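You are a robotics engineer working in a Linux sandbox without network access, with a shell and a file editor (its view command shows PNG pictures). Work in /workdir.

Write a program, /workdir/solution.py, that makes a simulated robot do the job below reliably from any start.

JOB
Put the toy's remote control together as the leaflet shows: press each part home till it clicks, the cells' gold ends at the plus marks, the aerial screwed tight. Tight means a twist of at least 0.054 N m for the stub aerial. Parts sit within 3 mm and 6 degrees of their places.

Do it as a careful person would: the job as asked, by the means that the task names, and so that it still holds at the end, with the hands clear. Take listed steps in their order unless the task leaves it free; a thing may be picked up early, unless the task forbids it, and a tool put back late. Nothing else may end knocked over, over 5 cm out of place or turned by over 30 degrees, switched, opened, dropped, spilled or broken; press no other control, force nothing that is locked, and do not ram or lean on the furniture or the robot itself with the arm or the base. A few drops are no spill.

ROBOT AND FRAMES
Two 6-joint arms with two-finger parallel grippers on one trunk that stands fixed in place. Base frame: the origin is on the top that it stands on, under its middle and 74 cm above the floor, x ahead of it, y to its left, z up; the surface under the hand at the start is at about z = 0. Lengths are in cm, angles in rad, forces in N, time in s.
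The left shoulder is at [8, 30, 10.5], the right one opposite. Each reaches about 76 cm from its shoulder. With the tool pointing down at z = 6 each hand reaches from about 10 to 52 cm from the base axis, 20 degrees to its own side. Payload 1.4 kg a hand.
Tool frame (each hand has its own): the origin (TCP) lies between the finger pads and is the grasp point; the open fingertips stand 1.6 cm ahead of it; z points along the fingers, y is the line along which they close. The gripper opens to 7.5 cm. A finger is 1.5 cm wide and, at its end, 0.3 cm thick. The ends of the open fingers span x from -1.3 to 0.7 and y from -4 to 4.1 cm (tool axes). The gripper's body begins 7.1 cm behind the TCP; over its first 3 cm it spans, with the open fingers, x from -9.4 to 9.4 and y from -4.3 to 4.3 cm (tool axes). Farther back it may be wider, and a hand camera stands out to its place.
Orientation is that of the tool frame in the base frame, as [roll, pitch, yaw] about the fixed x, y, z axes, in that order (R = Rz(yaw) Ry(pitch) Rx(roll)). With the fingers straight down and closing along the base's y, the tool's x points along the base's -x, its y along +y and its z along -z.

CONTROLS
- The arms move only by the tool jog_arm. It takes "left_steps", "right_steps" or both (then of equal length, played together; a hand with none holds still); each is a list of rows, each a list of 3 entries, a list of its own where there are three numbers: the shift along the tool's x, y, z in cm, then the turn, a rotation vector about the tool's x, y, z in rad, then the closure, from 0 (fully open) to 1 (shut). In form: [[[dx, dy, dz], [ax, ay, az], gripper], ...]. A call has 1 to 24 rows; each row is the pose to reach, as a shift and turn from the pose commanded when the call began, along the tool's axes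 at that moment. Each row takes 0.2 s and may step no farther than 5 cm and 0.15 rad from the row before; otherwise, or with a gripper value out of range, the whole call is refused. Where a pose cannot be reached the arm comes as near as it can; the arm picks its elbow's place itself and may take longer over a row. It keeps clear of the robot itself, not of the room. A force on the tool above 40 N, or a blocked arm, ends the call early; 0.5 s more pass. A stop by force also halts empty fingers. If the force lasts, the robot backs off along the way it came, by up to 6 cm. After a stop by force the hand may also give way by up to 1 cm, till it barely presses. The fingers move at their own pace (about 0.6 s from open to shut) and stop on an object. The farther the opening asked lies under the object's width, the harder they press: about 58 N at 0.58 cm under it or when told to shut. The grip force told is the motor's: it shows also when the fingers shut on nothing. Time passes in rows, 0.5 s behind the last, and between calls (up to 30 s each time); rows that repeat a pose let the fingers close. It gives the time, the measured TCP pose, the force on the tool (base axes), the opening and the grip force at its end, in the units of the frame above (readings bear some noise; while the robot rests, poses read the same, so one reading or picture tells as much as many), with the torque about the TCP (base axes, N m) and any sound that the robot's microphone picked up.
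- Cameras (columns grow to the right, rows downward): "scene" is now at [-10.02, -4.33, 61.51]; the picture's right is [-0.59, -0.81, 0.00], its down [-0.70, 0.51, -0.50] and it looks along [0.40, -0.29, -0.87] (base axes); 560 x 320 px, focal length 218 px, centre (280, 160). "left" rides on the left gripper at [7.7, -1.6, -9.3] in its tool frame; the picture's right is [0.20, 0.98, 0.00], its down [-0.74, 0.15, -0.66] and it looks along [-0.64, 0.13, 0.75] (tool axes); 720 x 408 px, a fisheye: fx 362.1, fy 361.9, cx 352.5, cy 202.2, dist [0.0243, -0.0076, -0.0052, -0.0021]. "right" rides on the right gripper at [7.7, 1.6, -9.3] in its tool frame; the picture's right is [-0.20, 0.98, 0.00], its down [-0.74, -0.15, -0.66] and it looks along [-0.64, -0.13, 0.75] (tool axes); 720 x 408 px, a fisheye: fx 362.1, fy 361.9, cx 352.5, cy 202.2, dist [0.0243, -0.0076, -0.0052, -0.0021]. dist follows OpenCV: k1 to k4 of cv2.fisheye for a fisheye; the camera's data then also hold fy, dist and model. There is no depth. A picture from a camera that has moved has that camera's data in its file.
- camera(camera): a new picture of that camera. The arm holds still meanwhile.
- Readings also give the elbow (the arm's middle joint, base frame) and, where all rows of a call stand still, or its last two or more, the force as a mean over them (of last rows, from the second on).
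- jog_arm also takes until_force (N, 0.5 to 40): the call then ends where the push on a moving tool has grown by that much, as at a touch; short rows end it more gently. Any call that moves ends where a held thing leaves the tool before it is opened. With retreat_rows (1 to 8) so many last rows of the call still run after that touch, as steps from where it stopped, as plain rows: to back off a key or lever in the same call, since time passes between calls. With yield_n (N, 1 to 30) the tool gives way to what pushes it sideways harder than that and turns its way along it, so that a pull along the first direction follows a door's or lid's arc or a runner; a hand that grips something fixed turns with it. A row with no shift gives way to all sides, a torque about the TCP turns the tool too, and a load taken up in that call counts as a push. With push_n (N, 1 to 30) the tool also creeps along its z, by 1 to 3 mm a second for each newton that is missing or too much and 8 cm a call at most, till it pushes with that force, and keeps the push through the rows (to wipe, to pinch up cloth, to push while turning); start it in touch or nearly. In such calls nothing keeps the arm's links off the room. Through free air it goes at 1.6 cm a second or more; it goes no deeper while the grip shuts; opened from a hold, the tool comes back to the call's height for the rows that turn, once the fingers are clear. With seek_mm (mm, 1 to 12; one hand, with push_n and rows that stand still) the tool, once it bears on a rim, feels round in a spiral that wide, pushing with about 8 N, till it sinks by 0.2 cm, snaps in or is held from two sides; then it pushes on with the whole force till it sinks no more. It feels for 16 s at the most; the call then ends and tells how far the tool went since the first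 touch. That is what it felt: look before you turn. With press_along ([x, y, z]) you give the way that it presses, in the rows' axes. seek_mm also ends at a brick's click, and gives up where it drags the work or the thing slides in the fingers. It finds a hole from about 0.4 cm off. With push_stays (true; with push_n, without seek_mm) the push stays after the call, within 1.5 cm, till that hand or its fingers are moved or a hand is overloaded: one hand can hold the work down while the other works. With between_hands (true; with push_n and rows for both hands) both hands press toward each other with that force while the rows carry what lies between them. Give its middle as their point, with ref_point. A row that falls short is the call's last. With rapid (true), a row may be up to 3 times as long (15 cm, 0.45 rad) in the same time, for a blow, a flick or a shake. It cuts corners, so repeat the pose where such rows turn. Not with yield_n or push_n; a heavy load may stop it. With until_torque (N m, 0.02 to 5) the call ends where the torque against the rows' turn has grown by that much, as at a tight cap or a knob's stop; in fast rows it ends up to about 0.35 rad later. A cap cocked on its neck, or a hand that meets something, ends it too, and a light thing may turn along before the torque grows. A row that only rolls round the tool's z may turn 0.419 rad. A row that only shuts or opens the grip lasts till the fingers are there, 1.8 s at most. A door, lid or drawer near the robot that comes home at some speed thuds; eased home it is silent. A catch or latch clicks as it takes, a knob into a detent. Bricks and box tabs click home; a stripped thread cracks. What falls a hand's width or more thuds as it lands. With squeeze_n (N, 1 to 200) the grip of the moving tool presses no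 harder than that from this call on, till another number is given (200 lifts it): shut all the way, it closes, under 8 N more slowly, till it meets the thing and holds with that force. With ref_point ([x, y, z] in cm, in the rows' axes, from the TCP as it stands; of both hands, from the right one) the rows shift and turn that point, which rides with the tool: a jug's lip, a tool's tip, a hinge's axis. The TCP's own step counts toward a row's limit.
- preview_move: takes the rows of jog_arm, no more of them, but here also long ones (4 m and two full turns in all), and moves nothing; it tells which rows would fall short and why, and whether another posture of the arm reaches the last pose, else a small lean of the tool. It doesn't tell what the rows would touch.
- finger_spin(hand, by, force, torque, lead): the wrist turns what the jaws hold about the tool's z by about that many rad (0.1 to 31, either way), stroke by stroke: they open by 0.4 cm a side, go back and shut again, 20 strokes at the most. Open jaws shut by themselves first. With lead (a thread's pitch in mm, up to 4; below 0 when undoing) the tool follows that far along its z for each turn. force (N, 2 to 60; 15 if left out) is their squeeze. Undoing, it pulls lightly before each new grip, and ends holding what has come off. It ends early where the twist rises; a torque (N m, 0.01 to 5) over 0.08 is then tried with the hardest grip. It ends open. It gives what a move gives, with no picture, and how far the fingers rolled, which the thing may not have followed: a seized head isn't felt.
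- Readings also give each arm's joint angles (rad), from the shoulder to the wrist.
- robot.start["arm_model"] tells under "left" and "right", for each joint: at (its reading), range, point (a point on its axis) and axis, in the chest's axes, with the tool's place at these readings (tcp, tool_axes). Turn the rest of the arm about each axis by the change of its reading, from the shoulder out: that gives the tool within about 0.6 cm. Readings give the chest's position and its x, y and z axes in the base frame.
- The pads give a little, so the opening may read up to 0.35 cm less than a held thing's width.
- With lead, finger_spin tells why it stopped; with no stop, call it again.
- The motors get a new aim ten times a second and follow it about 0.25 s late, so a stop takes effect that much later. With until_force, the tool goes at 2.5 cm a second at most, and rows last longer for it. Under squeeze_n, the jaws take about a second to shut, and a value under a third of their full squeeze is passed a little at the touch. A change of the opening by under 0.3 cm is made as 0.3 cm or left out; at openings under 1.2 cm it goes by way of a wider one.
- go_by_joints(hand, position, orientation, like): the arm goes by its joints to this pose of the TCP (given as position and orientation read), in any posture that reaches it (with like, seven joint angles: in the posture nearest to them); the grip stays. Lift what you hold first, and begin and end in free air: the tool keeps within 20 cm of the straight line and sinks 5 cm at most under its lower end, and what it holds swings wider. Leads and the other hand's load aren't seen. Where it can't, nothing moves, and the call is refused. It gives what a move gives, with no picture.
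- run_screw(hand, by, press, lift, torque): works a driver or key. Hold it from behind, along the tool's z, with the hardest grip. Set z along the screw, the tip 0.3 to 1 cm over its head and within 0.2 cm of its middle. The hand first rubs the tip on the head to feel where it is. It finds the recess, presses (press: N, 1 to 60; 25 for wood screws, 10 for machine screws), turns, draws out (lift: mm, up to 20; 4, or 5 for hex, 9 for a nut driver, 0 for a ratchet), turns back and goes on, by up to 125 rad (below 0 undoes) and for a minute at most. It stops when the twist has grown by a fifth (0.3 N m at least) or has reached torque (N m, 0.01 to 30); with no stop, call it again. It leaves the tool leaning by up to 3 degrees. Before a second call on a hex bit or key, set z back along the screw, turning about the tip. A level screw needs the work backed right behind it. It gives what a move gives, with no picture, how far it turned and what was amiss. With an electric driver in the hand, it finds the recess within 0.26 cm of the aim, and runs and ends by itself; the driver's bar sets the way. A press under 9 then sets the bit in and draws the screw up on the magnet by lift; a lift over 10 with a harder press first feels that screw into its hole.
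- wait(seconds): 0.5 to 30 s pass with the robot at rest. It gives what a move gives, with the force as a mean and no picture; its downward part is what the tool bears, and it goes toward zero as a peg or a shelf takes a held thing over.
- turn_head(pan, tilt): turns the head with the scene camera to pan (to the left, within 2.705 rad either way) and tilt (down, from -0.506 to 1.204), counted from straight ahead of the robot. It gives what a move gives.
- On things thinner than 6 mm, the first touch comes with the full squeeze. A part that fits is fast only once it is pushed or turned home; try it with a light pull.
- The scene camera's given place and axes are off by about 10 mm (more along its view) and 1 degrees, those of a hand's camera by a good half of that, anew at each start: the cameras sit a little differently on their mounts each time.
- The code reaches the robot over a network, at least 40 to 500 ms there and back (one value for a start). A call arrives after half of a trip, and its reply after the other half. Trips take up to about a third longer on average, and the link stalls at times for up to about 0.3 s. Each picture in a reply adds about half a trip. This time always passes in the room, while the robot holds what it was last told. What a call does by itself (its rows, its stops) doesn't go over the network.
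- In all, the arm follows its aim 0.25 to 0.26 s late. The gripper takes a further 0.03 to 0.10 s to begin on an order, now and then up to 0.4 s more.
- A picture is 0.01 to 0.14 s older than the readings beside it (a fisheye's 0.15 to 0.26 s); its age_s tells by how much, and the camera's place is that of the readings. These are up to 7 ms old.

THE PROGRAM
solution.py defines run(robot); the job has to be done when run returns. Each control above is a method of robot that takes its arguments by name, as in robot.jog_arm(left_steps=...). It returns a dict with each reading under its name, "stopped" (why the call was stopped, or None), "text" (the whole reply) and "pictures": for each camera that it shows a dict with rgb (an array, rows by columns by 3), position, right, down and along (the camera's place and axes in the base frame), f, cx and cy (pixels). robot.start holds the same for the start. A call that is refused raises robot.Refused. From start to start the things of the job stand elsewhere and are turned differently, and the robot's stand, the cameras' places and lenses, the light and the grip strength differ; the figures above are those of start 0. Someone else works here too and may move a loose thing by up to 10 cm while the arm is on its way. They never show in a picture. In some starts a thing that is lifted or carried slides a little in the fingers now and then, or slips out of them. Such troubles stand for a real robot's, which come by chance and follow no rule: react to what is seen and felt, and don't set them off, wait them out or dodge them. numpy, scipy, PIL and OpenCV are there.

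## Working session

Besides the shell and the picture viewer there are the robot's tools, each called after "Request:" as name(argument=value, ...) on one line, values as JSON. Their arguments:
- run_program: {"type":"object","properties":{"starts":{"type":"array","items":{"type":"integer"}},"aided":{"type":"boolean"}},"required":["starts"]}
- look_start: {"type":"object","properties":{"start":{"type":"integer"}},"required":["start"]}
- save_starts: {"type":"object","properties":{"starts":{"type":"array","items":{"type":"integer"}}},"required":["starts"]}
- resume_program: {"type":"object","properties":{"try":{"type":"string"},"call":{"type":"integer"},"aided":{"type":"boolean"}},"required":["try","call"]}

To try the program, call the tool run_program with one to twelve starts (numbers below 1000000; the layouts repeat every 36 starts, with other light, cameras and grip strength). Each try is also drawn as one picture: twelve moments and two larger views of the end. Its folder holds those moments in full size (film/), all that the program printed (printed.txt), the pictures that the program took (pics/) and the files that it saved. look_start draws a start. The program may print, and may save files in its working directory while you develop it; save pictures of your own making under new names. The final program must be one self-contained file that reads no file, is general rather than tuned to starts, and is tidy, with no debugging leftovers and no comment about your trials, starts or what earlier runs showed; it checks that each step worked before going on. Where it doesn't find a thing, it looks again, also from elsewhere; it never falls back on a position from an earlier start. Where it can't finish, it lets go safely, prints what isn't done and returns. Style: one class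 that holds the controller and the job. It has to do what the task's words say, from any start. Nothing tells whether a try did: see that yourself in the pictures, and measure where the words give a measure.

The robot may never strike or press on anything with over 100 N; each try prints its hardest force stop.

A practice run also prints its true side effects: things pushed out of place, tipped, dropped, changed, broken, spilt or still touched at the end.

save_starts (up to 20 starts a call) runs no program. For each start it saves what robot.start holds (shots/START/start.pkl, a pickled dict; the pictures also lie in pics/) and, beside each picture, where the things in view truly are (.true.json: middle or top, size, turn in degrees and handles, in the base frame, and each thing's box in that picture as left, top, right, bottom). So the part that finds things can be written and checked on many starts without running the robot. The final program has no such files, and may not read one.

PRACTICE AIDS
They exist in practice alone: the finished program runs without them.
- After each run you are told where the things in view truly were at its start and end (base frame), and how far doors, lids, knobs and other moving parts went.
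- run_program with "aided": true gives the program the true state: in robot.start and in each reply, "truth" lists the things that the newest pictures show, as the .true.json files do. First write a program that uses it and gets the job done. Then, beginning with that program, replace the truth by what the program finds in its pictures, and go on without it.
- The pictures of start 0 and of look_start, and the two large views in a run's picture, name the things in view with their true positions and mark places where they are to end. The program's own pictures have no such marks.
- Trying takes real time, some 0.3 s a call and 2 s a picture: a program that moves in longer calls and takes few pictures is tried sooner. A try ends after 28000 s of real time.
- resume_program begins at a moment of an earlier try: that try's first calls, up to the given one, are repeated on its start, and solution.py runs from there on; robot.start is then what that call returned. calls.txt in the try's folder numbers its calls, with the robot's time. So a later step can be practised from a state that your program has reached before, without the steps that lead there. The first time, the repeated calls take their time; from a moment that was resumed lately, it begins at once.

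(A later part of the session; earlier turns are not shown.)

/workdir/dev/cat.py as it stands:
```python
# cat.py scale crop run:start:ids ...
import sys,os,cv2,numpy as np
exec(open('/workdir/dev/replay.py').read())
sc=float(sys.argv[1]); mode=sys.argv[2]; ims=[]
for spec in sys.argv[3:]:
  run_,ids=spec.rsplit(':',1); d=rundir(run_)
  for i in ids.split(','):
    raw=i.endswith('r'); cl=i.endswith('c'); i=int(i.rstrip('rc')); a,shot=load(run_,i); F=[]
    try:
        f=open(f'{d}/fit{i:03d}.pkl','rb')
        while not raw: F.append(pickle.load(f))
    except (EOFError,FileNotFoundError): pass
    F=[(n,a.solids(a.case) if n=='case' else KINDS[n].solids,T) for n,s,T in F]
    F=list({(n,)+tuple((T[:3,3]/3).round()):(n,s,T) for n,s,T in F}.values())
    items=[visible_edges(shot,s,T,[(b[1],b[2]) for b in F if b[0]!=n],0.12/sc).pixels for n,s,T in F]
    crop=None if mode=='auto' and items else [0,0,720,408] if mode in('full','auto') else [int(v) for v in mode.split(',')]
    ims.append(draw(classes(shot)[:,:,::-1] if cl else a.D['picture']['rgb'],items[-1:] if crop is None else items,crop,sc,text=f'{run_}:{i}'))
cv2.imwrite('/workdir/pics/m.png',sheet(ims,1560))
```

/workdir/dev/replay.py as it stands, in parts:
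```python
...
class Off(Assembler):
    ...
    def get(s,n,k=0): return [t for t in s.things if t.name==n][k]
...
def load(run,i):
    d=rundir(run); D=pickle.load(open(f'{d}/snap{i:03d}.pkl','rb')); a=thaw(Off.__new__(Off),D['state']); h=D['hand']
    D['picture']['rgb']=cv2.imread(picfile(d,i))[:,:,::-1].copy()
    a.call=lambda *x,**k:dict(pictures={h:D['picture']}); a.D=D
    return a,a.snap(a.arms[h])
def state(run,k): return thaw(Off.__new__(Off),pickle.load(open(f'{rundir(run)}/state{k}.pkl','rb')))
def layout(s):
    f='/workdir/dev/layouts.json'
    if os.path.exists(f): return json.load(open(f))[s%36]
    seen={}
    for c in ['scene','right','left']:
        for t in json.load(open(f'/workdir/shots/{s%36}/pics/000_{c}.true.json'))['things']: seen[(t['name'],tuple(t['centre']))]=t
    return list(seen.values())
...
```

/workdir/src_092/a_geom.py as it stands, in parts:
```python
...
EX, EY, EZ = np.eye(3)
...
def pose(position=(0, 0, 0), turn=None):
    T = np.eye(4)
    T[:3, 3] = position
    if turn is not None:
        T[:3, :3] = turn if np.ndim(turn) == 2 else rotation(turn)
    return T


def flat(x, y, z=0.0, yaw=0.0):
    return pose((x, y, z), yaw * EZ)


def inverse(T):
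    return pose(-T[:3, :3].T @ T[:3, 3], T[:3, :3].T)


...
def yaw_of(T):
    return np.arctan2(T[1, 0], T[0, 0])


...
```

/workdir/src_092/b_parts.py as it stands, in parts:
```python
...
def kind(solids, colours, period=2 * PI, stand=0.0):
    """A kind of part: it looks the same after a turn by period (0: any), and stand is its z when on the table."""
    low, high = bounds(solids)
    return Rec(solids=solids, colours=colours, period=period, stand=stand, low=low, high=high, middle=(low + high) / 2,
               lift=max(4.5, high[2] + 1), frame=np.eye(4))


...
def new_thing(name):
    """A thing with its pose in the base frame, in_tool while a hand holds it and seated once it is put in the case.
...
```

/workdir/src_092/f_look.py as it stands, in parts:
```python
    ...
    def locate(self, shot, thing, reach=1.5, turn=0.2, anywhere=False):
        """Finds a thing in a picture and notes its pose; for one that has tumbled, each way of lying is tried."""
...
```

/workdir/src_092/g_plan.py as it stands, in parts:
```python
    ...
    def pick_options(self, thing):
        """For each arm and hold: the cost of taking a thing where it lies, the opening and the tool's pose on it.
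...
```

```bash
cd /workdir; dev/ov.sh 92 2>&1 | cut -c1-220 | head -70; awk '/STEP 8 /,0' runs/092_start276/log.txt | grep -v "^ loc.*\(case\|rest\|cover\)" | cut -c1-200 | tail -30; cat src/i_find.py
```

```text
== 276: 1
   c242 7:switch  the lying switch is not where it was x3
   SLIP button [43.26, -7.47, 17.15, -10.17, -12.81, 69.28] since grip 11.3
   LANDED [([48.7, -16.7, 0.9], [0.0, 1.8], -126.0, 0)]
   c369 8:button  the button has slipped out x1
   c540 8:button  the lying button is lost x1
   c591 8:button  no hand can take the button x6
== 277: 0
   c212 7:switch  the lying switch is not where it was x1
   c239 7:switch  the propped switch can't be taken to its place x1
   c1063 16:battery  the battery cover does not go onto its pins x1
== 278: 1
   SLIP module [38.74, -19.4, 9.93, -0.35, -11.43, 33.08] since grip 4.7
   LANDED [([40.4, -24.3, 0.7], [0.0, 1.3], 21.0, 90)]
   c382 9:module  the module has slipped out x1
   c465 9:module  the module does not sit home x4
   c770 9:module  the module does not go onto its pins x3
== 279: 0
== 280: 0
   c227 7:switch  the lying switch has been moved x1
   c903 15:cell  a pose is out of reach x2
== 281: 0
   c571 13:aerial  the aerial does not go onto its pins x2
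   c1081 14:cell  the case is not where it was x1
   c1121 14:cell  the cell does not sit home x2
== 282: 0
   c179 6:switch  the switch has fallen another way x1
== 283: 0
== 284: 0
== 285: 0
   c1048 13:aerial  the case is not where it was x1
   SLIP cell [30.11, 19.19, 5.48, -0.14, 2.03, -14.12] since grip 1.9
   LANDED [([26.0, 12.6, 0.7], [-0.2, 1.6], -26.0, 157)]
   c1100 14:cell  the cell has slipped out x1
== 286: 0
== 287: 0
   c825 15:cell  the cell is not where it was x1
      at jog:1049 < jog:2656 < play:1059 < go:1140 < travel:1165 < approach:1855 < bring:2362 < fit_part:2444
   LANDED [([48.7, -16.7, 0.9], [0.0, 1.8], -126.0, 0)]
 loc 376 r button None 1.1s
 loc 378 r button None 1.7s
 loc 381 l button None 1.2s
 loc 384 r lying button q0.70 s0.35 n16 [38.56, -10.61, 1.27, 3.46, 2.57, 91.09] e11.8 WRONG 0.9s
 loc 386 r lying button None 1.5s
   TROUBLE c540 the lying button is lost
      at find:2223 < bring:2355 < fit_part:2444
 loc 589 r button q0.88 s0.76 n101 [48.47, -16.62, 0.17, 0.34, -0.45, 0.08] e0.3 1.5s
 loc 591 r button q0.91 s0.77 n117 [49.01, -16.54, -0.3, 0.76, -0.15, 5.99] e0.3 1.1s
   TROUBLE c591 no hand can take the button
      at relay:1615 < choose:1625 < fetch:1638 < bring:2359 < fit_part:2444
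 loc 596 r button q0.84 s0.76 n118 [49.11, -16.54, -0.4, 0.12, 0.16, 25.05] e0.4 0.9s
   TROUBLE c596 no hand can take the button
      at relay:1615 < choose:1625 < fetch:1638 < bring:2359 < fit_part:2444
   station c603 ((6.467016373359701e-05), (6.467016373359701e-05), ([25.93,  6.  ]), (-0.5218744261151321))
 loc 605 r button q0.83 s0.77 n116 [48.93, -16.5, -0.32, 0.2, -0.4, 25.5] e0.3 1.0s
   TROUBLE c605 no hand can take the button
      at relay:1615 < choose:1625 < fetch:1638 < bring:2359 < fit_part:2444
 loc 611 r button q0.83 s0.78 n112 [48.92, -16.52, -0.29, 0.4, -0.36, 23.61] e0.3 0.9s
   TROUBLE c611 no hand can take the button
      at relay:1615 < choose:1625 < fetch:1638 < bring:2359 < fit_part:2444
 loc 619 r button q0.81 s0.75 n115 [48.97, -16.49, -0.32, 0.24, -0.13, 25.61] e0.3 0.8s
   TROUBLE c619 no hand can take the button
      at relay:1615 < choose:1625 < fetch:1638 < bring:2359 < fit_part:2444
 loc 626 r button q0.88 s0.76 n120 [49.05, -16.48, -0.36, 0.14, 0.14, 21.5] e0.4 0.8s
   TROUBLE c626 no hand can take the button
ENOUGH
END 626

    # ------------------------------------------------------------ finding things

    def photograph_room(self):
        shots = []
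        for pan in (0, 0.8, -0.8):
            self.call("turn_head", pan=pan, tilt=1.05)
            picture = self.call("camera", camera="scene")["pictures"]["scene"]
            shots.append(develop(picture, table_colour(picture), camera_of(picture)))
            shots[-1].hidden = self.blocked(shots[-1], [])
        return shots

    def calibrate_head(self, shots):
        """Corrects the place of the head's camera by the things that the hands have found."""
        middle = flat(25, 0)
        solids = sum([moved(inverse(middle) @ t.pose, t.kind.solids) for t in self.things if t.pose is not None], [])
        given = inverse(shots[0].camera) @ middle
        shifts, prior = lattice(np.eye(3), (4, 4, 0), (8, 8, 0)), belief(given, [2, 2, 1.5, 0.02, 0.02, 0.02])
        _, guess = search(shots[0], solids, [NAVY, ORANGE, PALE], given, shifts, count=3000)
        fitted = fit([(shots[0], solids, [])], guess, prior, (5, 4, 3, 2, 1.5)).pose
        for shot in shots:
            shot.camera = shot.camera @ given @ inverse(fitted)

    def map_room(self, shots):
        """Finds the leaflet and the table's edges; walls stand at two of these and a neighbour's table at a third."""
        views = np.array([ground_view(shot) for shot in shots])
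        bare = views.sum(0) / np.maximum((views != 0).sum(0), 1)
        table, (depth, width) = table_frame(bare)
        inside = (abs(carry(inverse(table), GROUND)[..., :2]) < (depth, width)).all(-1)
        leaflet = leaflet_frame(bare * inside, yaw_of(table))
        self.room = [(leaflet, (0, -21, -9), (19, 21, 6)), (leaflet, (2.5, -21, -9), (16, 21, 27)),
                     (table, (depth, -200, -9), (200, 200, 99)), (table, (-200, -200, -9), (200, -width, 99)),
                     (table, (-200, width + 5, -9), (200, 200, 28)), (table, (-200, width, -9), (200, 200, -1)),
                     (table, (-200, -200, -9), (-depth, 200, -1))]

    def nearest_arms(self, point):
        return sorted(self.arms.values(), key=lambda arm: np.linalg.norm(arm.points[0, :2] - point[:2]))

    def scan(self, shot, wanted):
        """Takes from a picture the large things that are known already, and the wanted ones that it shows."""
        view = inverse(shot.camera)
        for thing in self.things:
            if thing.pose is None or thing.holder or thing.seated is not None:
                continue
            middle = carry(view, thing.pose[:3, 3])
            in_view = np.linalg.norm(middle) < 50 and look_up(shot, project(shot.lens, middle))[2]
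            if in_view and (thing.name in LARGE or any(t.name == thing.name for t in wanted)):
                self.locate(shot, thing, 3.0)
        for thing in wanted:
            if thing.pose is None:
                self.locate(shot, thing, anywhere=True)

    def all_found(self, wanted):
        """Once each of the things seems to be found, takes a closer look at the doubtful ones."""
        if all(thing.pose is not None for thing in wanted):
            for thing in wanted:
                if thing.pose is not None and thing.trust < SURE and self.tuned():
                    self.inspect(thing)
        return all(thing.pose is not None for thing in wanted)

    def search_table(self, wanted, rounds=3):
        """Looks over the table with the hands' cameras, bit by bit; tells whether the wanted things were found."""
        reach = np.min([np.linalg.norm(GROUND - arm.points[0] * (1, 1, 0), axis=2) for arm in self.arms.values()], 0)
        worth = np.exp(-(((GROUND - (25, -5, 0)) / (30, 55, 1)) ** 2).sum(2))
        worth *= self.may_lie(GROUND) & (reach > 7) & (reach < 56)
        for distance, heading in ((33, 0.0), (27, 0.9), (23, -0.9))[:rounds]:
            unseen = worth * self.random.uniform(0.8, 1.2, worth.shape)
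            heading += self.random.uniform(-0.5, 0.5) * min(len(self.shunned), 2)
            for _ in range(32):
                if self.all_found(wanted):
                    return True
                density = cv2.GaussianBlur(unseen, (0, 0), 5) * (unseen > 0)
                if density.max() < 0.04:
                    break
                point = GROUND.reshape(-1, 3)[density.argmax()]
                unseen[np.linalg.norm(GROUND - point, axis=2) < 5] = 0
                arm = self.nearest_arms(point)[0]
                if self.aim(arm, point, distance=distance, heading=heading):
                    shot = self.snap(arm)
                    self.scan(shot, wanted)
                    shot.hidden |= self.blocked(shot, self.room[:2])
                    close = np.linalg.norm(GROUND - shot.camera[:3, 3], axis=2) < distance + 11
                    clear = close & (ground_view(shot) != 0)
                    unseen[cv2.erode(clear.astype(np.uint8), np.ones((5, 5), np.uint8)) > 0] = 0
        return self.all_found(wanted)

    def tumble(self, thing):
        """Allows that a part lies in another way than it did."""
        if thing.place is not None:
            thing.seated, thing.tumbled, thing.trust = None, True, 0.0

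    def inspect(self, thing):
        """Looks at a thing from close by, if need be from several sides; unless it shows there, its pose is forgotten.

        Where no camera gets near, a good earlier sighting will do for the first try.
        """
        near, far = self.nearest_arms(thing.pose[:2, 3])
        sightings, believed = 0, thing.trust > SURE and not self.shunned
        for arm, view in ((near, {}), (near, dict(distance=28, heading=1.0)), (far, dict(distance=26)),
                          (near, dict(distance=28, heading=-1.0)), (near, dict(distance=22, heading=0.5))):
            if not self.aim(arm, carry(thing.pose, (0, 0, 0.5)), **view):
                continue
            believed = False
            if self.locate(self.snap(arm), thing, 3.0, 0.3, anywhere=True):
                sightings += 1
                if thing.trust > SURE or sightings == 3:
                    thing.tumbled = False
                    return True
            elif not sightings:
                self.tumble(thing)
        if not believed:
            thing.pose = thing.group = None
        return believed

    def find(self, thing):
        """Looks at a thing where it was last seen; if it isn't there, searches the whole table."""
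        for _ in range(2):
            if (thing.pose is not None or self.search_table([thing])) and self.inspect(thing):
                return
        raise RuntimeError(f"the {thing.name} is lost")

    def tuned(self):
        return not any(arm.caution for arm in self.arms.values())

    def tune(self, arm):
        """Looks at a large thing from several postures, which tells how far the joints' readings are off."""
        def unhandy(thing):
            return abs(np.linalg.norm(thing.pose[:2, 3] - arm.points[0, :2]) - 28) + 8 * (thing is self.rest)

        sightings = 0
        for thing in sorted(self.things[:len(LARGE)], key=unhandy):
            for heading, lean, distance in ((0, (0, 0.1), 27), (1.3, (0.3, 0.3), 27), (-1.3, (-0.3, -0.1), 27),
                                            (0, (0, 0.5), 30), (0.4, (0, -0.1), 25)):
                if self.aim(arm, carry(thing.pose, (0, 0, 0.5)), distance=distance, heading=heading, lean=lean):
                    sightings += self.locate(self.snap(arm), thing, 3.0, 0.3, anywhere=True) is not None
            if sightings >= 4:
                arm.caution = 0.0
                return
        raise RuntimeError(f"the {arm.hand} hand's camera shows too little")

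    def survey(self):
        """Maps the room and finds the large things, by which the cameras and the arms are calibrated."""
        shots = self.photograph_room()
        self.map_room(shots)
        for arm in self.arms.values():
            self.rise(arm, 16 - self.tool(arm)[2, 3])
        if not self.search_table(self.things[:len(LARGE)]):
            raise RuntimeError("the case, the covers and the parts rest are not all found")
        for arm in self.arms.values():
            if arm.caution:
                self.tune(arm)
        self.calibrate_head(shots)
        self.map_room(shots)

    def take_stock(self):
        """Finds the small parts, so as to keep clear of them. One that stays hidden is sought when its turn comes."""
        self.search_table(self.things, 2)
        for thing in self.things:
            if thing.pose is None and thing.name == "aerial":
                self.find(thing)
            elif thing.pose is not None and thing.trust < SURE:
                self.inspect(thing)
```

```bash
cd /workdir; cat dev/replay.py | head -40; python dev/cat.py 1.0 full 92:276:589,591,596,626 2>&1 | tail -2
```

```text
exec(open('/workdir/dev/lib.py').read())
for _f in [''.join(open(f).read() for f in sorted(glob.glob('/workdir/src/[e-y]_*.py')))]: exec(compile(_f,'cls','exec'))
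exec(open('/workdir/dev/devcls.py').read().replace("open('log.txt', 'w')","sys.stdout").split('class Dev')[0])
class Off(Assembler):
    def trace(s,*a): pass
    def get(s,n,k=0): return [t for t in s.things if t.name==n][k]
def rundir(run):
    r,s=str(run).split(':'); return f'/workdir/runs/{int(r):03d}_start{s}'
def snaps(d): return sorted(int(os.path.basename(f)[4:-4]) for f in glob.glob(d+'/snap*.pkl'))
def picfile(d,i):
    P=sorted((int(os.path.basename(f).split('_')[0]),f) for f in glob.glob(d+'/pics/*.png') if 'scene' not in f); S=snaps(d)
    C=[int(l.split()[0]) for l in open(d+'/calls.txt') if l.split()[-1]=='camera']
    if set(S)<=set(C): return sorted((int(os.path.basename(f).split('_')[0]),f) for f in glob.glob(d+'/pics/*.png'))[C.index(i)-len(C)][1]
    return P[S.index(i)-len(S)][1]
def load(run,i):
    d=rundir(run); D=pickle.load(open(f'{d}/snap{i:03d}.pkl','rb')); a=thaw(Off.__new__(Off),D['state']); h=D['hand']
    D['picture']['rgb']=cv2.imread(picfile(d,i))[:,:,::-1].copy()
    a.call=lambda *x,**k:dict(pictures={h:D['picture']}); a.D=D
    return a,a.snap(a.arms[h])
def state(run,k): return thaw(Off.__new__(Off),pickle.load(open(f'{rundir(run)}/state{k}.pkl','rb')))
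def layout(s):
    f='/workdir/dev/layouts.json'
    if os.path.exists(f): return json.load(open(f))[s%36]
    seen={}
    for c in ['scene','right','left']:
        for t in json.load(open(f'/workdir/shots/{s%36}/pics/000_{c}.true.json'))['things']: seen[(t['name'],tuple(t['centre']))]=t
    return list(seen.values())
def world(s):
    st=pickle.load(open(f'/workdir/shots/{s}/start.pkl','rb')); a=Off(Rec(start=st)); a.call=lambda *x,**k:dict(pictures=st['pictures'])
    for arm in a.arms.values(): arm.caution=0
    for t in sorted(layout(s),key=lambda t:'rest' not in t['name']):
        th=[k for k in a.things if k.name==TN.get(t['name']) and k.pose is None]
        if th: th=th[0]; th.pose=flat(*t['centre'][:2],t['centre'][2] if th.name=='cell' else a.support(th,t['centre'][:2]).height,np.radians(t['yaw'])); th.truth=t; th.trust=1.3
    a.things=[t for t in a.things if t.pose is not None]
    a.shots=a.photograph_room()[:1]; a.calibrate_head(a.shots); a.map_room(a.shots)
    return a
def truth_rel(self, name):
    c = [t for t in self.truth if t['name'] == 'remote control case']
    if not c: return None
    C = inverse(flat(*c[0]['centre'][:2], 0, np.radians(c[0]['yaw'])))
```

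View /workdir/pics/m.png

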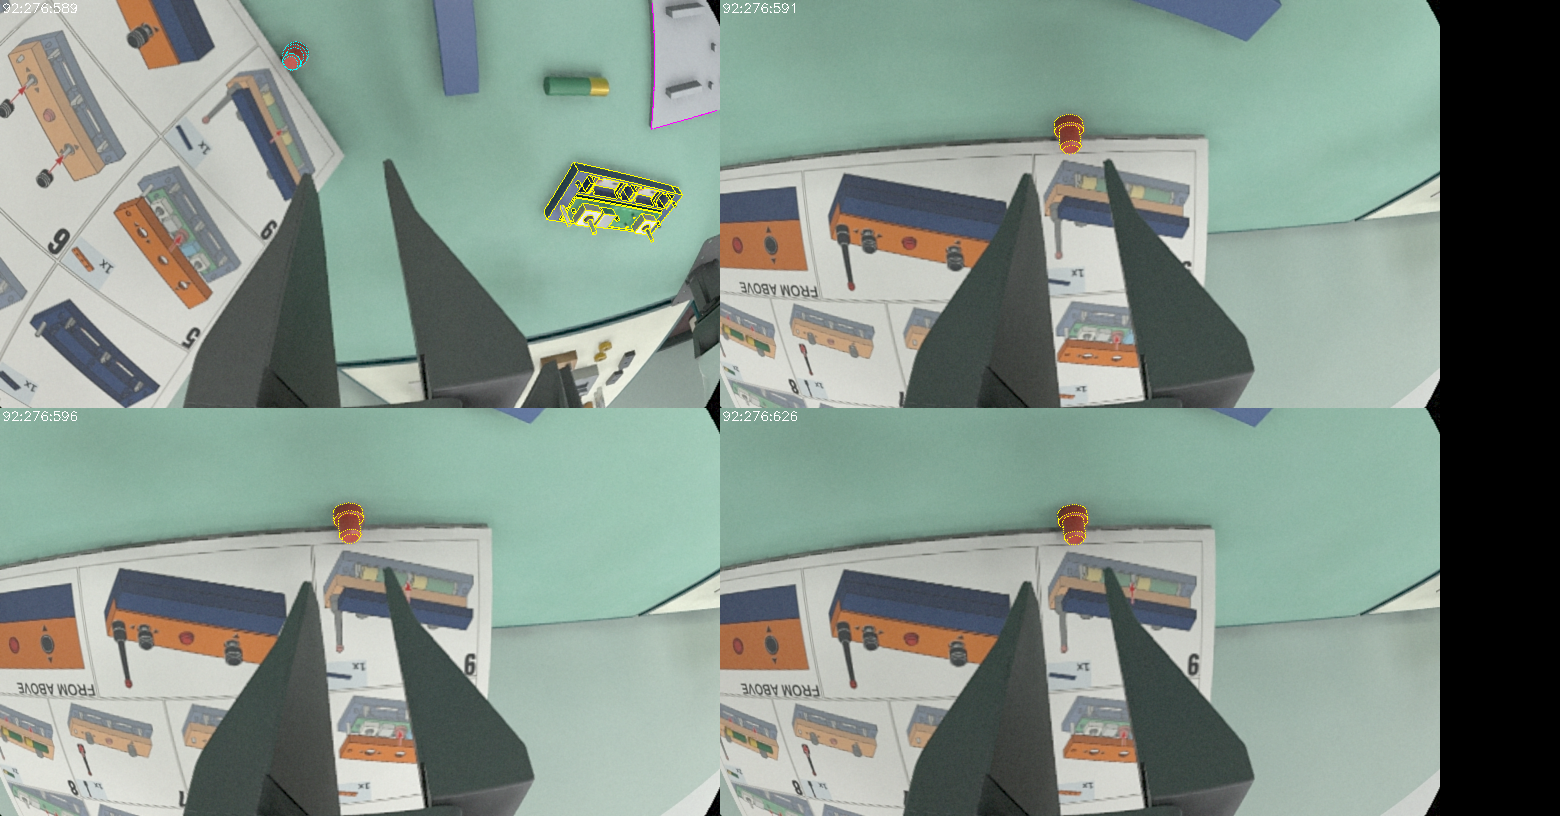

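```bash
cd /workdir; python - <<'EOF'
import json
for s in (0,24,5):
    for t in json.load(open(f'/workdir/shots/{s}/pics/000_scene.true.json'))['things']:
        if 'leaflet' in t['name'] : print(s, t)
EOF
grep -n "def leaflet_frame" -A28 src/*.py; grep -n "self.room" src/*.py; grep -n "def box_gaps" -A14 src/a_geom.py; grep -n "def column" -A6 src/*.py; grep -n "def blocked" -A22 src/f_look.py
```

```text
0 {'name': 'remote control leaflet', 'centre': [61.1, -8.8, 13.3], 'size': [42.0, 19.3, 26.5], 'yaw': -91.0, 'tilt': 0, 'foot_top_z': [0.0, 26.5], 'box': [51, 0, 240, 142]}
24 {'name': 'remote control leaflet', 'centre': [60.1, -28.0, 13.3], 'size': [42.0, 19.3, 26.5], 'yaw': -86.0, 'tilt': 0, 'foot_top_z': [0.0, 26.5], 'box': [37, 59, 201, 193]}
24 {'name': 'mould leaflet', 'centre': [52.4, 72.0, 13.3], 'size': [42.0, 19.3, 26.5], 'yaw': -90.0, 'tilt': 0, 'foot_top_z': [0.0, 26.5]}
5 {'name': 'remote control leaflet', 'centre': [60.9, -23.4, 13.3], 'size': [42.0, 19.3, 26.5], 'yaw': -88.0, 'tilt': 0, 'foot_top_z': [0.0, 26.5], 'box': [239, 0, 369, 86]}
src/c_vision.py:227:def leaflet_frame(bare, ahead):
src/c_vision.py-228-    """The middle of the leaflet's foot, with x pointing to its back: an edge 42 cm long with bare table around it."""
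src/c_vision.py-229-    offsets = np.dstack(np.meshgrid(np.arange(-28, 29), np.arange(-28, 29), [0], indexing="ij"))
src/c_vision.py-230-    found = []
src/c_vision.py-231-    for yaw in ahead + np.arange(-0.8, 0.8, 0.02):
src/c_vision.py-232-        x, y, _ = np.moveaxis(offsets @ rotation(yaw * EZ), -1, 0)
src/c_vision.py-233-        inside = np.clip(np.minimum(x, 21 - abs(y)), -1, 1)
src/c_vision.py-234-        pattern = -inside * (abs(x) < 4) * (abs(y) < 25) - 0.2 * (x >= 4) * (x < 12) * (abs(y) < 18)
src/c_vision.py-235-        scores = cv2.filter2D(bare, -1, pattern, borderType=cv2.BORDER_CONSTANT)
src/c_vision.py-236-        found.append((scores.max(), flat(*GROUND.reshape(-1, 3)[scores.argmax()], yaw)))
src/c_vision.py-237-    return max(found, key=lambda entry: entry[0])[1]
src/e_motion.py:29:        self.room = []
src/e_motion.py:67:        return (box_gaps(self.room, below) > -2) & (box_gaps([column(*box) for box in self.stand], below) > 0)
src/e_motion.py:96:        gaps = [(box_gaps(self.room, moving) - sizes).min(1) - arm.caution,
src/f_look.py:215:        blocked = self.blocked(shot, self.room[:2])
src/g_plan.py:93:        gaps = box_gaps([column(*box) for box in self.boxes([thing]) + self.room + self.stand], points).min(-1)
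src/i_find.py:31:        self.room = [(leaflet, (0, -21, -9), (19, 21, 6)), (leaflet, (2.5, -21, -9), (16, 21, 27)),
src/i_find.py:81:                    shot.hidden |= self.blocked(shot, self.room[:2])
src/d_arm.py:141:def column(T, low, high):
src/d_arm.py-142-    """A box drawn out upward and downward, for gaps as seen from above."""
src/d_arm.py-143-    return flat(*T[:2, 3], 0, yaw_of(T)), (*low[:2], -99), (*high[:2], 99)
src/d_arm.py-144-
src/d_arm.py-145-
src/d_arm.py-146-def ball_gaps(centres, radii, others, other_radii):
src/d_arm.py-147-    squares = (centres ** 2).sum(-1)[..., None] + (others ** 2).sum(-1)[..., None, :]
195:    def blocked(self, shot, boxes):
196-        """The pixels that show the robot or one of the boxes."""
197-        view = inverse(shot.camera)
198-        mask = paint(shot, [box_solid(*box) for box in boxes + self.stand], view, 0)
199-        for arm in self.arms.values():
200-            centres, radii = self.balls(arm, self.joints(arm))
201-            own = arm is getattr(shot, "arm", None)
202-            for centre, radius in list(zip(carry(view, centres), radii))[:(arm.links < 2).sum() if own else None]:
203-                if centre[2] > radius:
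204-                    distance = centre[2] if shot.lens.dist is None else np.linalg.norm(centre)
205-                    size = radius * shot.lens.focal[0] / distance
206-                    mask |= np.linalg.norm(pixel_grid(shot.lens) - project(shot.lens, centre), axis=2) < 0.85 * size
207-        return mask
208-
209-    def patches(self, shot, thing):
210-        """Poses at the patches of a thing's colours and about its size, the likeliest first.
211-
212-        The outlines of the robot and the leaflet are known only roughly, so patches are taken with and without them.
213-        """
214-        extent = thing.kind.high - thing.kind.low
215-        blocked = self.blocked(shot, self.room[:2])
216-        core = distance_transform_edt(blocked) > 22
217-        hidden = shot.hidden
```

```bash
cd /workdir; ls runs/092_start276/film | head -20; ls runs/092_start276/pics | head -5
```

```text
00_0s.png
01_40s.png
02_78s.png
03_141s.png
04_221s.png
05_308s.png
06_481s.png
07_626s.png
08_775s.png
09_962s.png
10_1152s.png
11_1388s.png
000_left.json
000_left.png
000_right.json
000_right.png
000_scene.json
```

```bash
cd /workdir; python - <<'EOF'
import cv2,numpy as np,glob
fs=sorted(glob.glob('runs/092_start276/film/*.png'))
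ims=[cv2.imread(fs[k]) for k in (0,8,11)]
print([i.shape for i in ims])
sc=sorted(glob.glob('runs/092_start276/pics/*scene.png'))
ims2=[cv2.imread(f) for f in sc[1:4]]
w=ims[0].shape[1]
row2=np.hstack([cv2.resize(i,(w,int(i.shape[0]*w/i.shape[1]))) for i in ims2])
cv2.imwrite('pics/m.png',np.vstack([np.hstack(ims),row2]))
EOF
```

```text
[(400, 640, 3), (400, 640, 3), (400, 640, 3)]
```

View /workdir/pics/m.png

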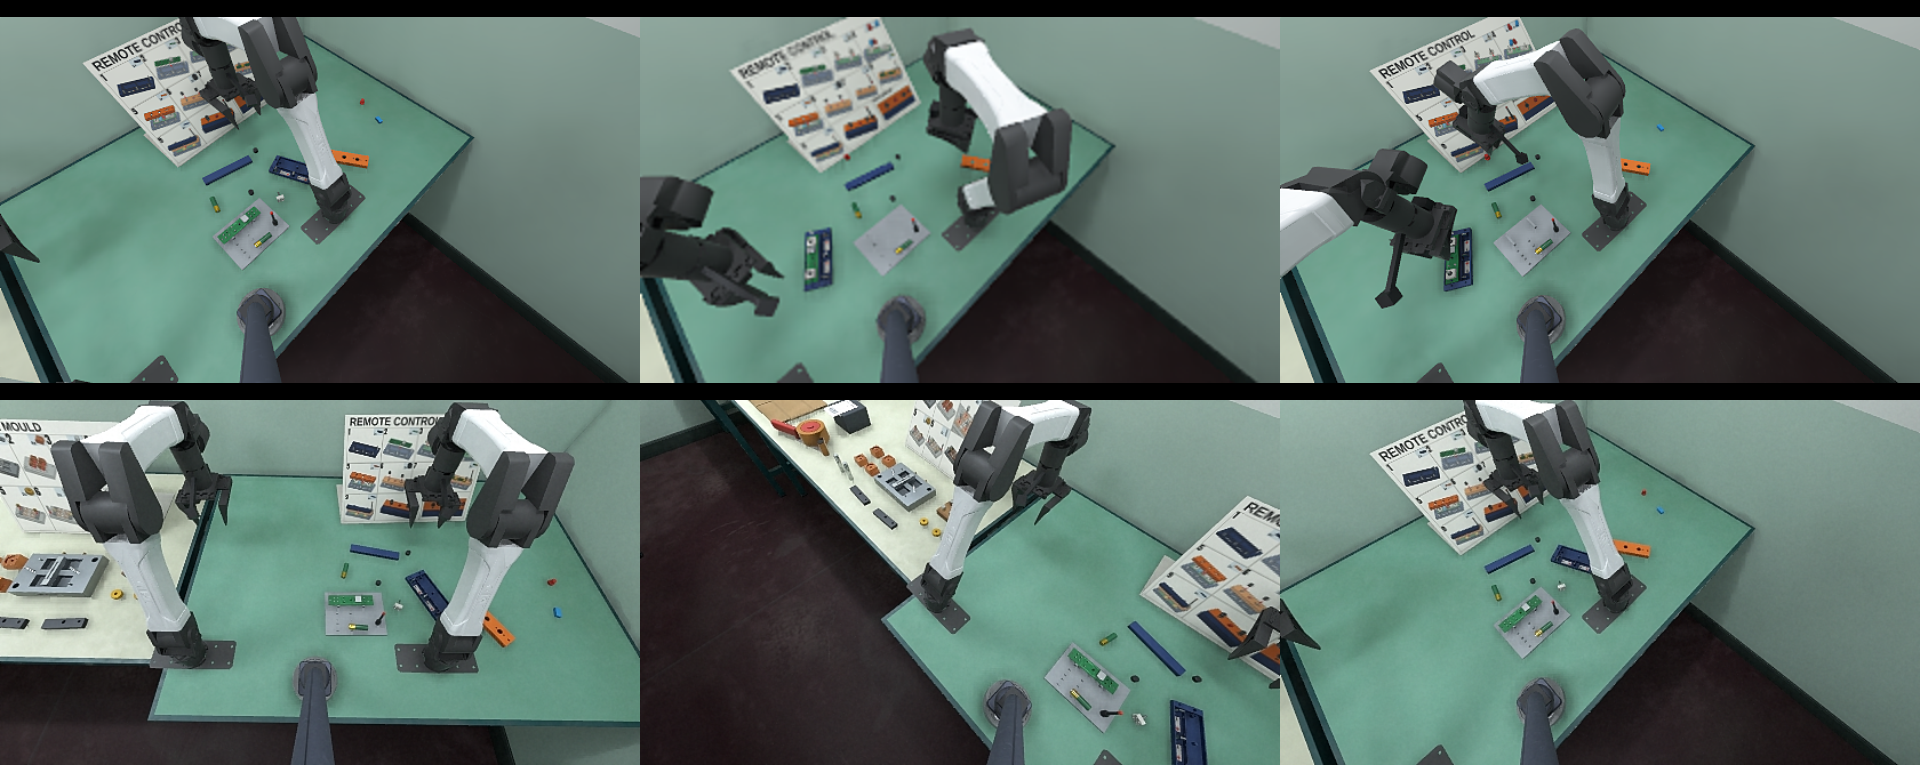

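```bash
cd /workdir; export OMP_NUM_THREADS=1; cat > /tmp/l.py <<'EOF'
exec(open('/workdir/dev/replay.py').read())
E=[]
for d in sorted(glob.glob('runs/0[89]*_start*')):
    s=int(d.split('start')[1]); fs=sorted(glob.glob(d+'/state*.pkl'),key=lambda f:int(os.path.basename(f)[5:-4]))
    if len(fs)<6: continue
    st=pickle.load(open(fs[4],'rb'))
    t=[t for t in layout(s) if t['name']=='remote control leaflet']
    if not t or not st['room']: continue
    t=t[0]; T=flat(*t['centre'][:2],0,np.radians(t['yaw']+90))@flat(-9.65,0)
    o=inverse(T)@st['room'][0][0]
    E.append((o[0,3],o[1,3],np.degrees(yaw_of(o))))
E=np.array(E); print(len(E),E.mean(0),E.std(0),E.min(0),E.max(0))
a=state('92:276',348); print(a.room[0][0][:2,3], np.degrees(yaw_of(a.room[0][0])))
EOF
python /tmp/l.py; grep -n "def box_gaps" -A14 src/d_arm.py; grep -n "def hand_balls" -A26 src/d_arm.py;  sed -n 209,330p src/f_look.py
```

```text
72 [ 0.17  0.07 -0.12] [0.53 0.8  1.47] [-0.65 -1.63 -4.  ] [1.75 2.7  3.51]
[ 50. -26.] 3.81666561775622e-14
132:def box_gaps(boxes, points):
133-    """The distance of each point from the nearest of the boxes (pose, low corner, high corner)."""
134-    gaps = np.full(points.shape[:-1], np.inf)
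135-    for T, low, high in boxes:
136-        beyond = abs(carry(inverse(T), points) - np.add(high, low) / 2) - np.subtract(high, low) / 2
137-        gaps = np.minimum(gaps, np.linalg.norm(np.maximum(beyond, 0), axis=-1) + np.minimum(beyond.max(-1), 0))
138-    return gaps
139-
140-
141-def column(T, low, high):
142-    """A box drawn out upward and downward, for gaps as seen from above."""
143-    return flat(*T[:2, 3], 0, yaw_of(T)), (*low[:2], -99), (*high[:2], 99)
144-
145-
146-def ball_gaps(centres, radii, others, other_radii):
108:def hand_balls(hand, opening):
109-    """Balls (centre and radius, in the tool's frame) around the gripper and its camera, and along the fingers."""
110-    side = 1 if hand == "right" else -1
111-    body = [(-4.4, 0, -13, 3.8), (7.9, 1.6 * side, -9.6, 2.0), (4.6, side, -11, 1.5), (1.5, 0.5 * side, -11.5, 1.8)]
112-    body += [(x, y, -9, 2.6) for x in (-7, -4.2, -1.4) for y in (-2.4, 2.4)]
113-    fingers = []
114-    for y in (1, -1):
115-        body += [(x, y * (opening / 2 + 1.3), -5.8, 1.6) for x in (-5.6, -3.2, -0.6)]
116-        for z, radius in ((1.45, 0.15), (1.0, 0.2), (0.4, 0.25), (-0.3, 0.3), (-1.2, 0.4), (-2.3, 0.6), (-3.7, 0.9)):
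117-            far = -0.4 - 0.9 * (TIP - z)
118-            fingers += [(x, y * (opening / 2 + radius), z, radius) for x in np.linspace(far + radius, 0.72 - radius, 4)]
119-    return np.array(body), np.array(fingers)
120-
121-
122-def arm_balls(arm, joints):
123-    motions = link_motions(arm.points, AXES, joints - arm.home)
124-    links = motions[..., arm.links, :, :]
125-    return (links[..., :3, :3] @ arm.centres[..., None])[..., 0] + links[..., :3, 3], motions[..., 5, :, :] @ arm.tool
126-
127-
128-def carry_all(poses, points):
129-    return points @ np.swapaxes(poses[..., :3, :3], -1, -2) + poses[..., None, :3, 3]
130-
131-
132-def box_gaps(boxes, points):
133-    """The distance of each point from the nearest of the boxes (pose, low corner, high corner)."""
134-    gaps = np.full(points.shape[:-1], np.inf)
    def patches(self, shot, thing):
        """Poses at the patches of a thing's colours and about its size, the likeliest first.

        The outlines of the robot and the leaflet are known only roughly, so patches are taken with and without them.
        """
        extent = thing.kind.high - thing.kind.low
        blocked = self.blocked(shot, self.room[:2])
        core = distance_transform_edt(blocked) > 22
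        hidden = shot.hidden
        if thing is not self.case and not thing.astray and self.case.pose is not None:
            hidden = hidden | paint(shot, *self.remote_in(shot)[0], 3)
        found = []
        for mask, doubt in ((hidden | blocked, 0), (hidden, 0.4)):
            for pixels in blobs(Rec(odds=shot.odds, hidden=mask), thing.kind.colours, 40):
                middle = thing.kind.low[2] + 0.45 * extent[2]
                spot = on_plane(shot.lens, shot.camera, pixels.mean(0), middle + thing.kind.stand)
                spot = on_plane(shot.lens, shot.camera, pixels.mean(0), middle + self.support(thing, spot).height)
                distance = np.linalg.norm(spot - shot.camera[:3, 3])
                share = len(pixels) * (distance / shot.lens.focal[0]) ** 2 / (extent[0] * extent[1])
                away = 0 if thing.pose is None else np.linalg.norm(spot[:2] - thing.pose[:2, 3])
                free = self.may_lie(spot[None])[0] and core[tuple(pixels.T[::-1])].mean() < 0.5
                fresh = all(np.linalg.norm(guess[:2, 3] - spot[:2]) > 0.7 for _, guess in found)
                if 0.25 < share < 3.5 and distance < 55 and away < 22 and free and fresh:
                    guess = flat(*spot[:2], self.support(thing, spot).height)
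                    found.append((abs(np.log(share)) + away / 8 + doubt, guess))
        return [guess for _, guess in sorted(found, key=lambda entry: entry[0])]

    def has_moved(self, thing, seen, variances):
        turn = wrap(yaw_of(seen) - yaw_of(thing.pose), thing.kind.period) if thing.name in LARGE else 0
        shift = np.linalg.norm(seen[:2, 3] - thing.pose[:2, 3])
        return shift > 0.8 + 2 * np.sqrt(variances[:2].sum()) or abs(turn) > 0.03 + 3 * np.sqrt(variances[5])

    def note(self, shot, thing, result):
        """Takes a sighting into the things' poses and into the arm's calibration."""
        arm = shot.arm
        seen = shot.camera @ result.pose
        J = sensitivity(arm, shot.joints + arm.bias, seen[:3, 3])
        if thing.group is None or self.has_moved(thing, seen, np.diag(J @ arm.spread @ J.T)):
            self.groups += 1
            thing.group, thing.trust = self.groups, 0.0
        for rival in self.rivals(shot, thing, result.pose):
            rival.pose = rival.group = None
        support = self.support(thing, seen[:2, 3])
        level = support.firm and not thing.tumbled and (arm.caution or seen[2, 2] > np.cos(LEVEL))
        if result.quality > 0.55 and level and arm.held is None:
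            noise = 4 * np.linalg.inv(result.information + 1e-3 * np.eye(6)) + np.diag([0.1] * 3 + [0.006] * 3) ** 2
            self.sightings = self.sightings[:48] + self.sightings[48:][-40:] + [Rec(
                hand=arm.hand, joints=shot.joints, in_tool=arm.mount @ result.pose, height=support.height,
                group=thing.group, information=np.linalg.inv(noise))]
            solve_errors(self.arms, self.sightings)
            shot.camera = forward(arm, shot.joints + arm.bias) @ arm.mount
        self.put(thing, shot.camera @ result.pose)
        thing.trust = max(thing.trust, result.trust)
        if thing is self.case:
            self.read_marks(shot, result.pose)

    def read_marks(self, shot, T):
        """Adds up, for each cell's bay, how much redder its end towards the aerial is than the other."""
        spots = np.array([[(x + way, CELL_ROW, 0.27) for way in (1, -1)] for x in (2.81, -2.81)])
        patches = spots[:, :, None] + lattice(np.eye(3), (0.2, 0.2, 0), (1, 1, 0))
        rows, columns, shown = look_up(shot, project(shot.lens, carry(T, patches)))
        self.plus += (shot.odds[RED, rows, columns] * shown).mean(2) @ (1, -1)

    def end_for_end(self, shot, thing, T):
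        """Tells whether a knob's bore or the face cover's arrows and hole show at the other end than in that pose."""
        if upright(thing.name) == "knob":
            T = T @ thing.kind.frame
            facing = -unit(T[:3, 3]) @ T[:3, 2]
            end = lattice(np.eye(3), (0.35, 0.35, 0), (5, 5, 0)) + (facing > 0) * KINDS["knob"].high * EZ
            rows, columns, shown = look_up(shot, project(shot.lens, carry(T, end)))
            bore = np.percentile(shot.light[rows, columns], 75) - shot.light[rows, columns].min() > 0.75
            return shown.all() and abs(facing) > 0.4 and np.linalg.norm(T[:3, 3]) < 28 and bore == (facing > 0)
        marks = np.array([(6.83, 0, 1.44), (5.28, 0, 1.44), (2.92, 0, 1.44), (-4.1, 1.18, 1.44), (-4.1, -1.18, 1.44)])
        rows, columns, shown = look_up(shot, project(shot.lens, carry(T, np.array([marks, marks * (-1, -1, 1)]))))
        here, there = ((1 - shot.odds[ORANGE, rows, columns]) * shown).sum(1)
        return thing is self.face and there > here + 0.5

    def put(self, thing, T):
        thing.pose = T
        if thing is self.case:
            for part in self.things:
                if part.seated is not None:
                    part.pose = T @ part.seated

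    def viewpoints(self, arm, point, distance, headings, leans):
        """Tool poses from which the camera has the point just beyond the fingertips."""
        sight = arm.mount[:3, :3] @ unit((0, -0.22, 1))
        bearing = np.arctan2(*(point - arm.points[0])[1::-1])
        poses = []
        for heading, lean in zip(headings, leans):
            turn = rotation(bearing * EZ) @ rotation((lean[0], -lean[1], 0)) @ rotation(heading * EZ) @ DOWN
            poses.append(pose(point - turn @ (sight * distance + arm.mount[:3, 3]), turn))
        return np.array(poses)

    def vantage(self, arm, point, distance=20, heading=0.0, lean=(0.0, 0.1)):
        """The clear pose for a look at the point that is nearest to the one asked, or None."""
        options = np.array([(h, side, ahead) for h in np.arange(-1.8, 1.9, 0.45) for side in (0, -0.3, 0.3, -0.6, 0.6)
                            for ahead in (-0.7, -0.5, -0.3, -0.1, 0.1, 0.3, 0.5, 0.75)])
        poses = self.viewpoints(arm, point, distance, options[:, 0], options[:, 1:])
        joints = backward(arm, poses)
        room, near, fenced = self.clearance(arm, joints, partner=self.other(arm).held is not None)
        costs = 0.4 * abs(options[:, 0] - heading) + abs(options[:, 1:] - lean).sum(1) + 0.3 * np.maximum(3 - room, 0)
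        costs[(leeway(arm, joints) < 0.05) | (room < 1.5) | (near < 1.5) | (fenced < 2.5)] = np.inf
        return poses[costs.argmin()] if np.isfinite(costs.min()) else None

    def measure_held(self, shot, loose=False):
        """Fits the pose of the part in the fingers, which is near its anchor unless it has slid."""
        arm = shot.arm
        part, view = arm.held, inverse(arm.mount)
        axes = view[:3, :3]
        T = view @ part.in_tool
        if not loose:
            pitch = 0.03 if part.kind.high[0] > 2 else 0.008
            prior = belief(view @ part.anchor, [0.15, 0.06, 0.02, 0.008, pitch, 0.012], axes)
            return self.rate(shot, part, T, prior, (4, 2.5, 1.5), self.remote_in(shot))
        if part.kind.high[0] > 2:
            shifts, sigmas = lattice(axes, (1.0, 0.1, 0.9), (8, 1, 6)), [0.5, 0.08, 0.5, 0.02, 0.2, 0.02]
        else:
            shifts, sigmas = lattice(axes, (0, 0.1, 0.8), (0, 1, 8)), [0.15, 0.08, 0.25, 0.02, 0.06, 0.02]
        _, guess = search(shot, part.kind.solids, part.kind.colours, T, shifts)
        return self.rate(shot, part, guess, belief(T, sigmas, axes), (8, 6, 4, 2.5, 1.5))
```

```bash
cd /workdir; export OMP_NUM_THREADS=1; cat > /tmp/l.py <<'EOF'
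exec(open('/workdir/dev/replay.py').read())
a,shot=load('92:276',596); b=a.get('button'); a.locate(shot,b,3.0,0.3,anywhere=True); print(b.pose[:3,3], a.room[0][0][:2,3])
a.shunned=[]
full=list(a.room); L=full[0][0]
def best(name,x,y):
    t=new_thing(name); t.pose=flat(x,y,t.kind.stand,0.3); a.things=[k for k in a.things if k.name!='button']
    return a.pick_options(t).costs.min()
for tag,room in (('now',full),('back1',[(T@pose(1*EX),l,h) for T,l,h in full[:2]]+full[2:]),('back2',[(T@pose(2*EX),l,h) for T,l,h in full[:2]]+full[2:]),
   ('slant0',[(L,(0,-21,-9),(19,21,-1)),(L@pose(turn=0.35*EY),(0,-21,0),(18,21,28.5))]+full[2:]),
   ('slant1',[(L,(0,-21,-9),(19,21,-1)),(L@pose(turn=0.35*EY),(1,-21,0),(18,21,28.5))]+full[2:])):
    a.room=room; print(tag)
    for name in ('button','knob','lying switch','module','cell','lying knob','switch'):
        print('  ',name.ljust(14),[round(float(best(name,50-g,-16.5)),1) for g in (0.5,1,1.5,2,3,4,6)])
EOF
python /tmp/l.py
```

```text
[ 49.11 -16.54  -0.4 ] [ 50. -26.]
now
   button         [inf, inf, inf, 4.5, 2.6, 1.4, 0.6]
   knob           [inf, inf, inf, 5.2, 2.8, 1.5, 0.6]
   lying switch   [inf, inf, inf, inf, 4.6, 2.6, 0.6]
   module         [inf, inf, inf, inf, 4.1, 2.5, 1.4]
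   cell           [8.1, 7.0, 5.3, 4.3, 3.0, 2.3, 1.3]
   lying knob     [inf, inf, inf, 6.7, 4.6, 2.7, 0.6]
   switch         [inf, inf, inf, inf, 3.9, 2.4, 1.0]
back1
   button         [7.9, 4.5, 3.4, 2.6, 1.4, 0.9, 0.4]
   knob           [inf, 5.2, 3.7, 2.8, 1.5, 0.9, 0.4]
   lying switch   [inf, inf, 5.6, 4.6, 2.7, 1.4, 0.4]
   module         [inf, inf, 7.2, 4.1, 2.5, 1.8, 1.2]
   cell           [5.3, 4.3, 3.5, 3.0, 2.3, 1.8, 1.2]
   lying knob     [inf, 6.7, 5.5, 4.6, 2.7, 1.4, 0.4]
   switch         [inf, inf, 5.2, 3.9, 2.4, 1.8, 0.4]
back2
   button         [3.5, 2.6, 1.9, 1.4, 1.0, 0.7, 0.0]
   knob           [3.7, 2.8, 2.1, 1.5, 1.0, 0.7, 0.0]
   lying switch   [5.6, 4.6, 3.9, 2.8, 1.4, 0.6, 0.3]
   module         [7.2, 4.1, 3.2, 2.5, 1.9, 1.4, 1.2]
   cell           [3.5, 3.0, 2.7, 2.3, 1.8, 1.3, 1.2]
   lying knob     [5.5, 4.6, 3.9, 2.8, 1.4, 0.6, 0.3]
   switch         [5.2, 3.9, 3.0, 2.4, 1.9, 1.0, 0.0]
slant0
   button         [inf, 4.8, 3.8, 2.9, 1.3, 0.3, 0.0]
   knob           [inf, 7.8, 4.3, 3.3, 1.8, 0.6, 0.0]
   lying switch   [inf, inf, inf, 3.9, 2.0, 0.8, 0.1]
   module         [inf, inf, 5.0, 3.9, 2.4, 1.5, 1.1]
   cell           [4.9, 4.0, 3.3, 2.9, 2.1, 1.4, 1.0]
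   lying knob     [inf, inf, inf, 4.1, 2.1, 0.9, 0.2]
   switch         [inf, inf, 4.7, 3.7, 2.2, 0.8, 0.0]
slant1
   button         [3.7, 2.8, 1.9, 1.2, 0.4, 0.0, 0.0]
   knob           [4.2, 3.2, 2.6, 2.0, 1.1, 0.2, 0.0]
   lying switch   [inf, 3.8, 2.7, 2.0, 1.1, 0.4, 0.0]
   module         [4.8, 3.7, 2.9, 2.5, 1.5, 1.2, 0.6]
   cell           [3.3, 2.9, 2.4, 2.1, 1.3, 1.2, 0.6]
   lying knob     [inf, 3.9, 2.8, 2.2, 1.3, 0.5, 0.1]
   switch         [4.6, 3.6, 2.8, 2.1, 1.3, 0.4, 0.0]
```

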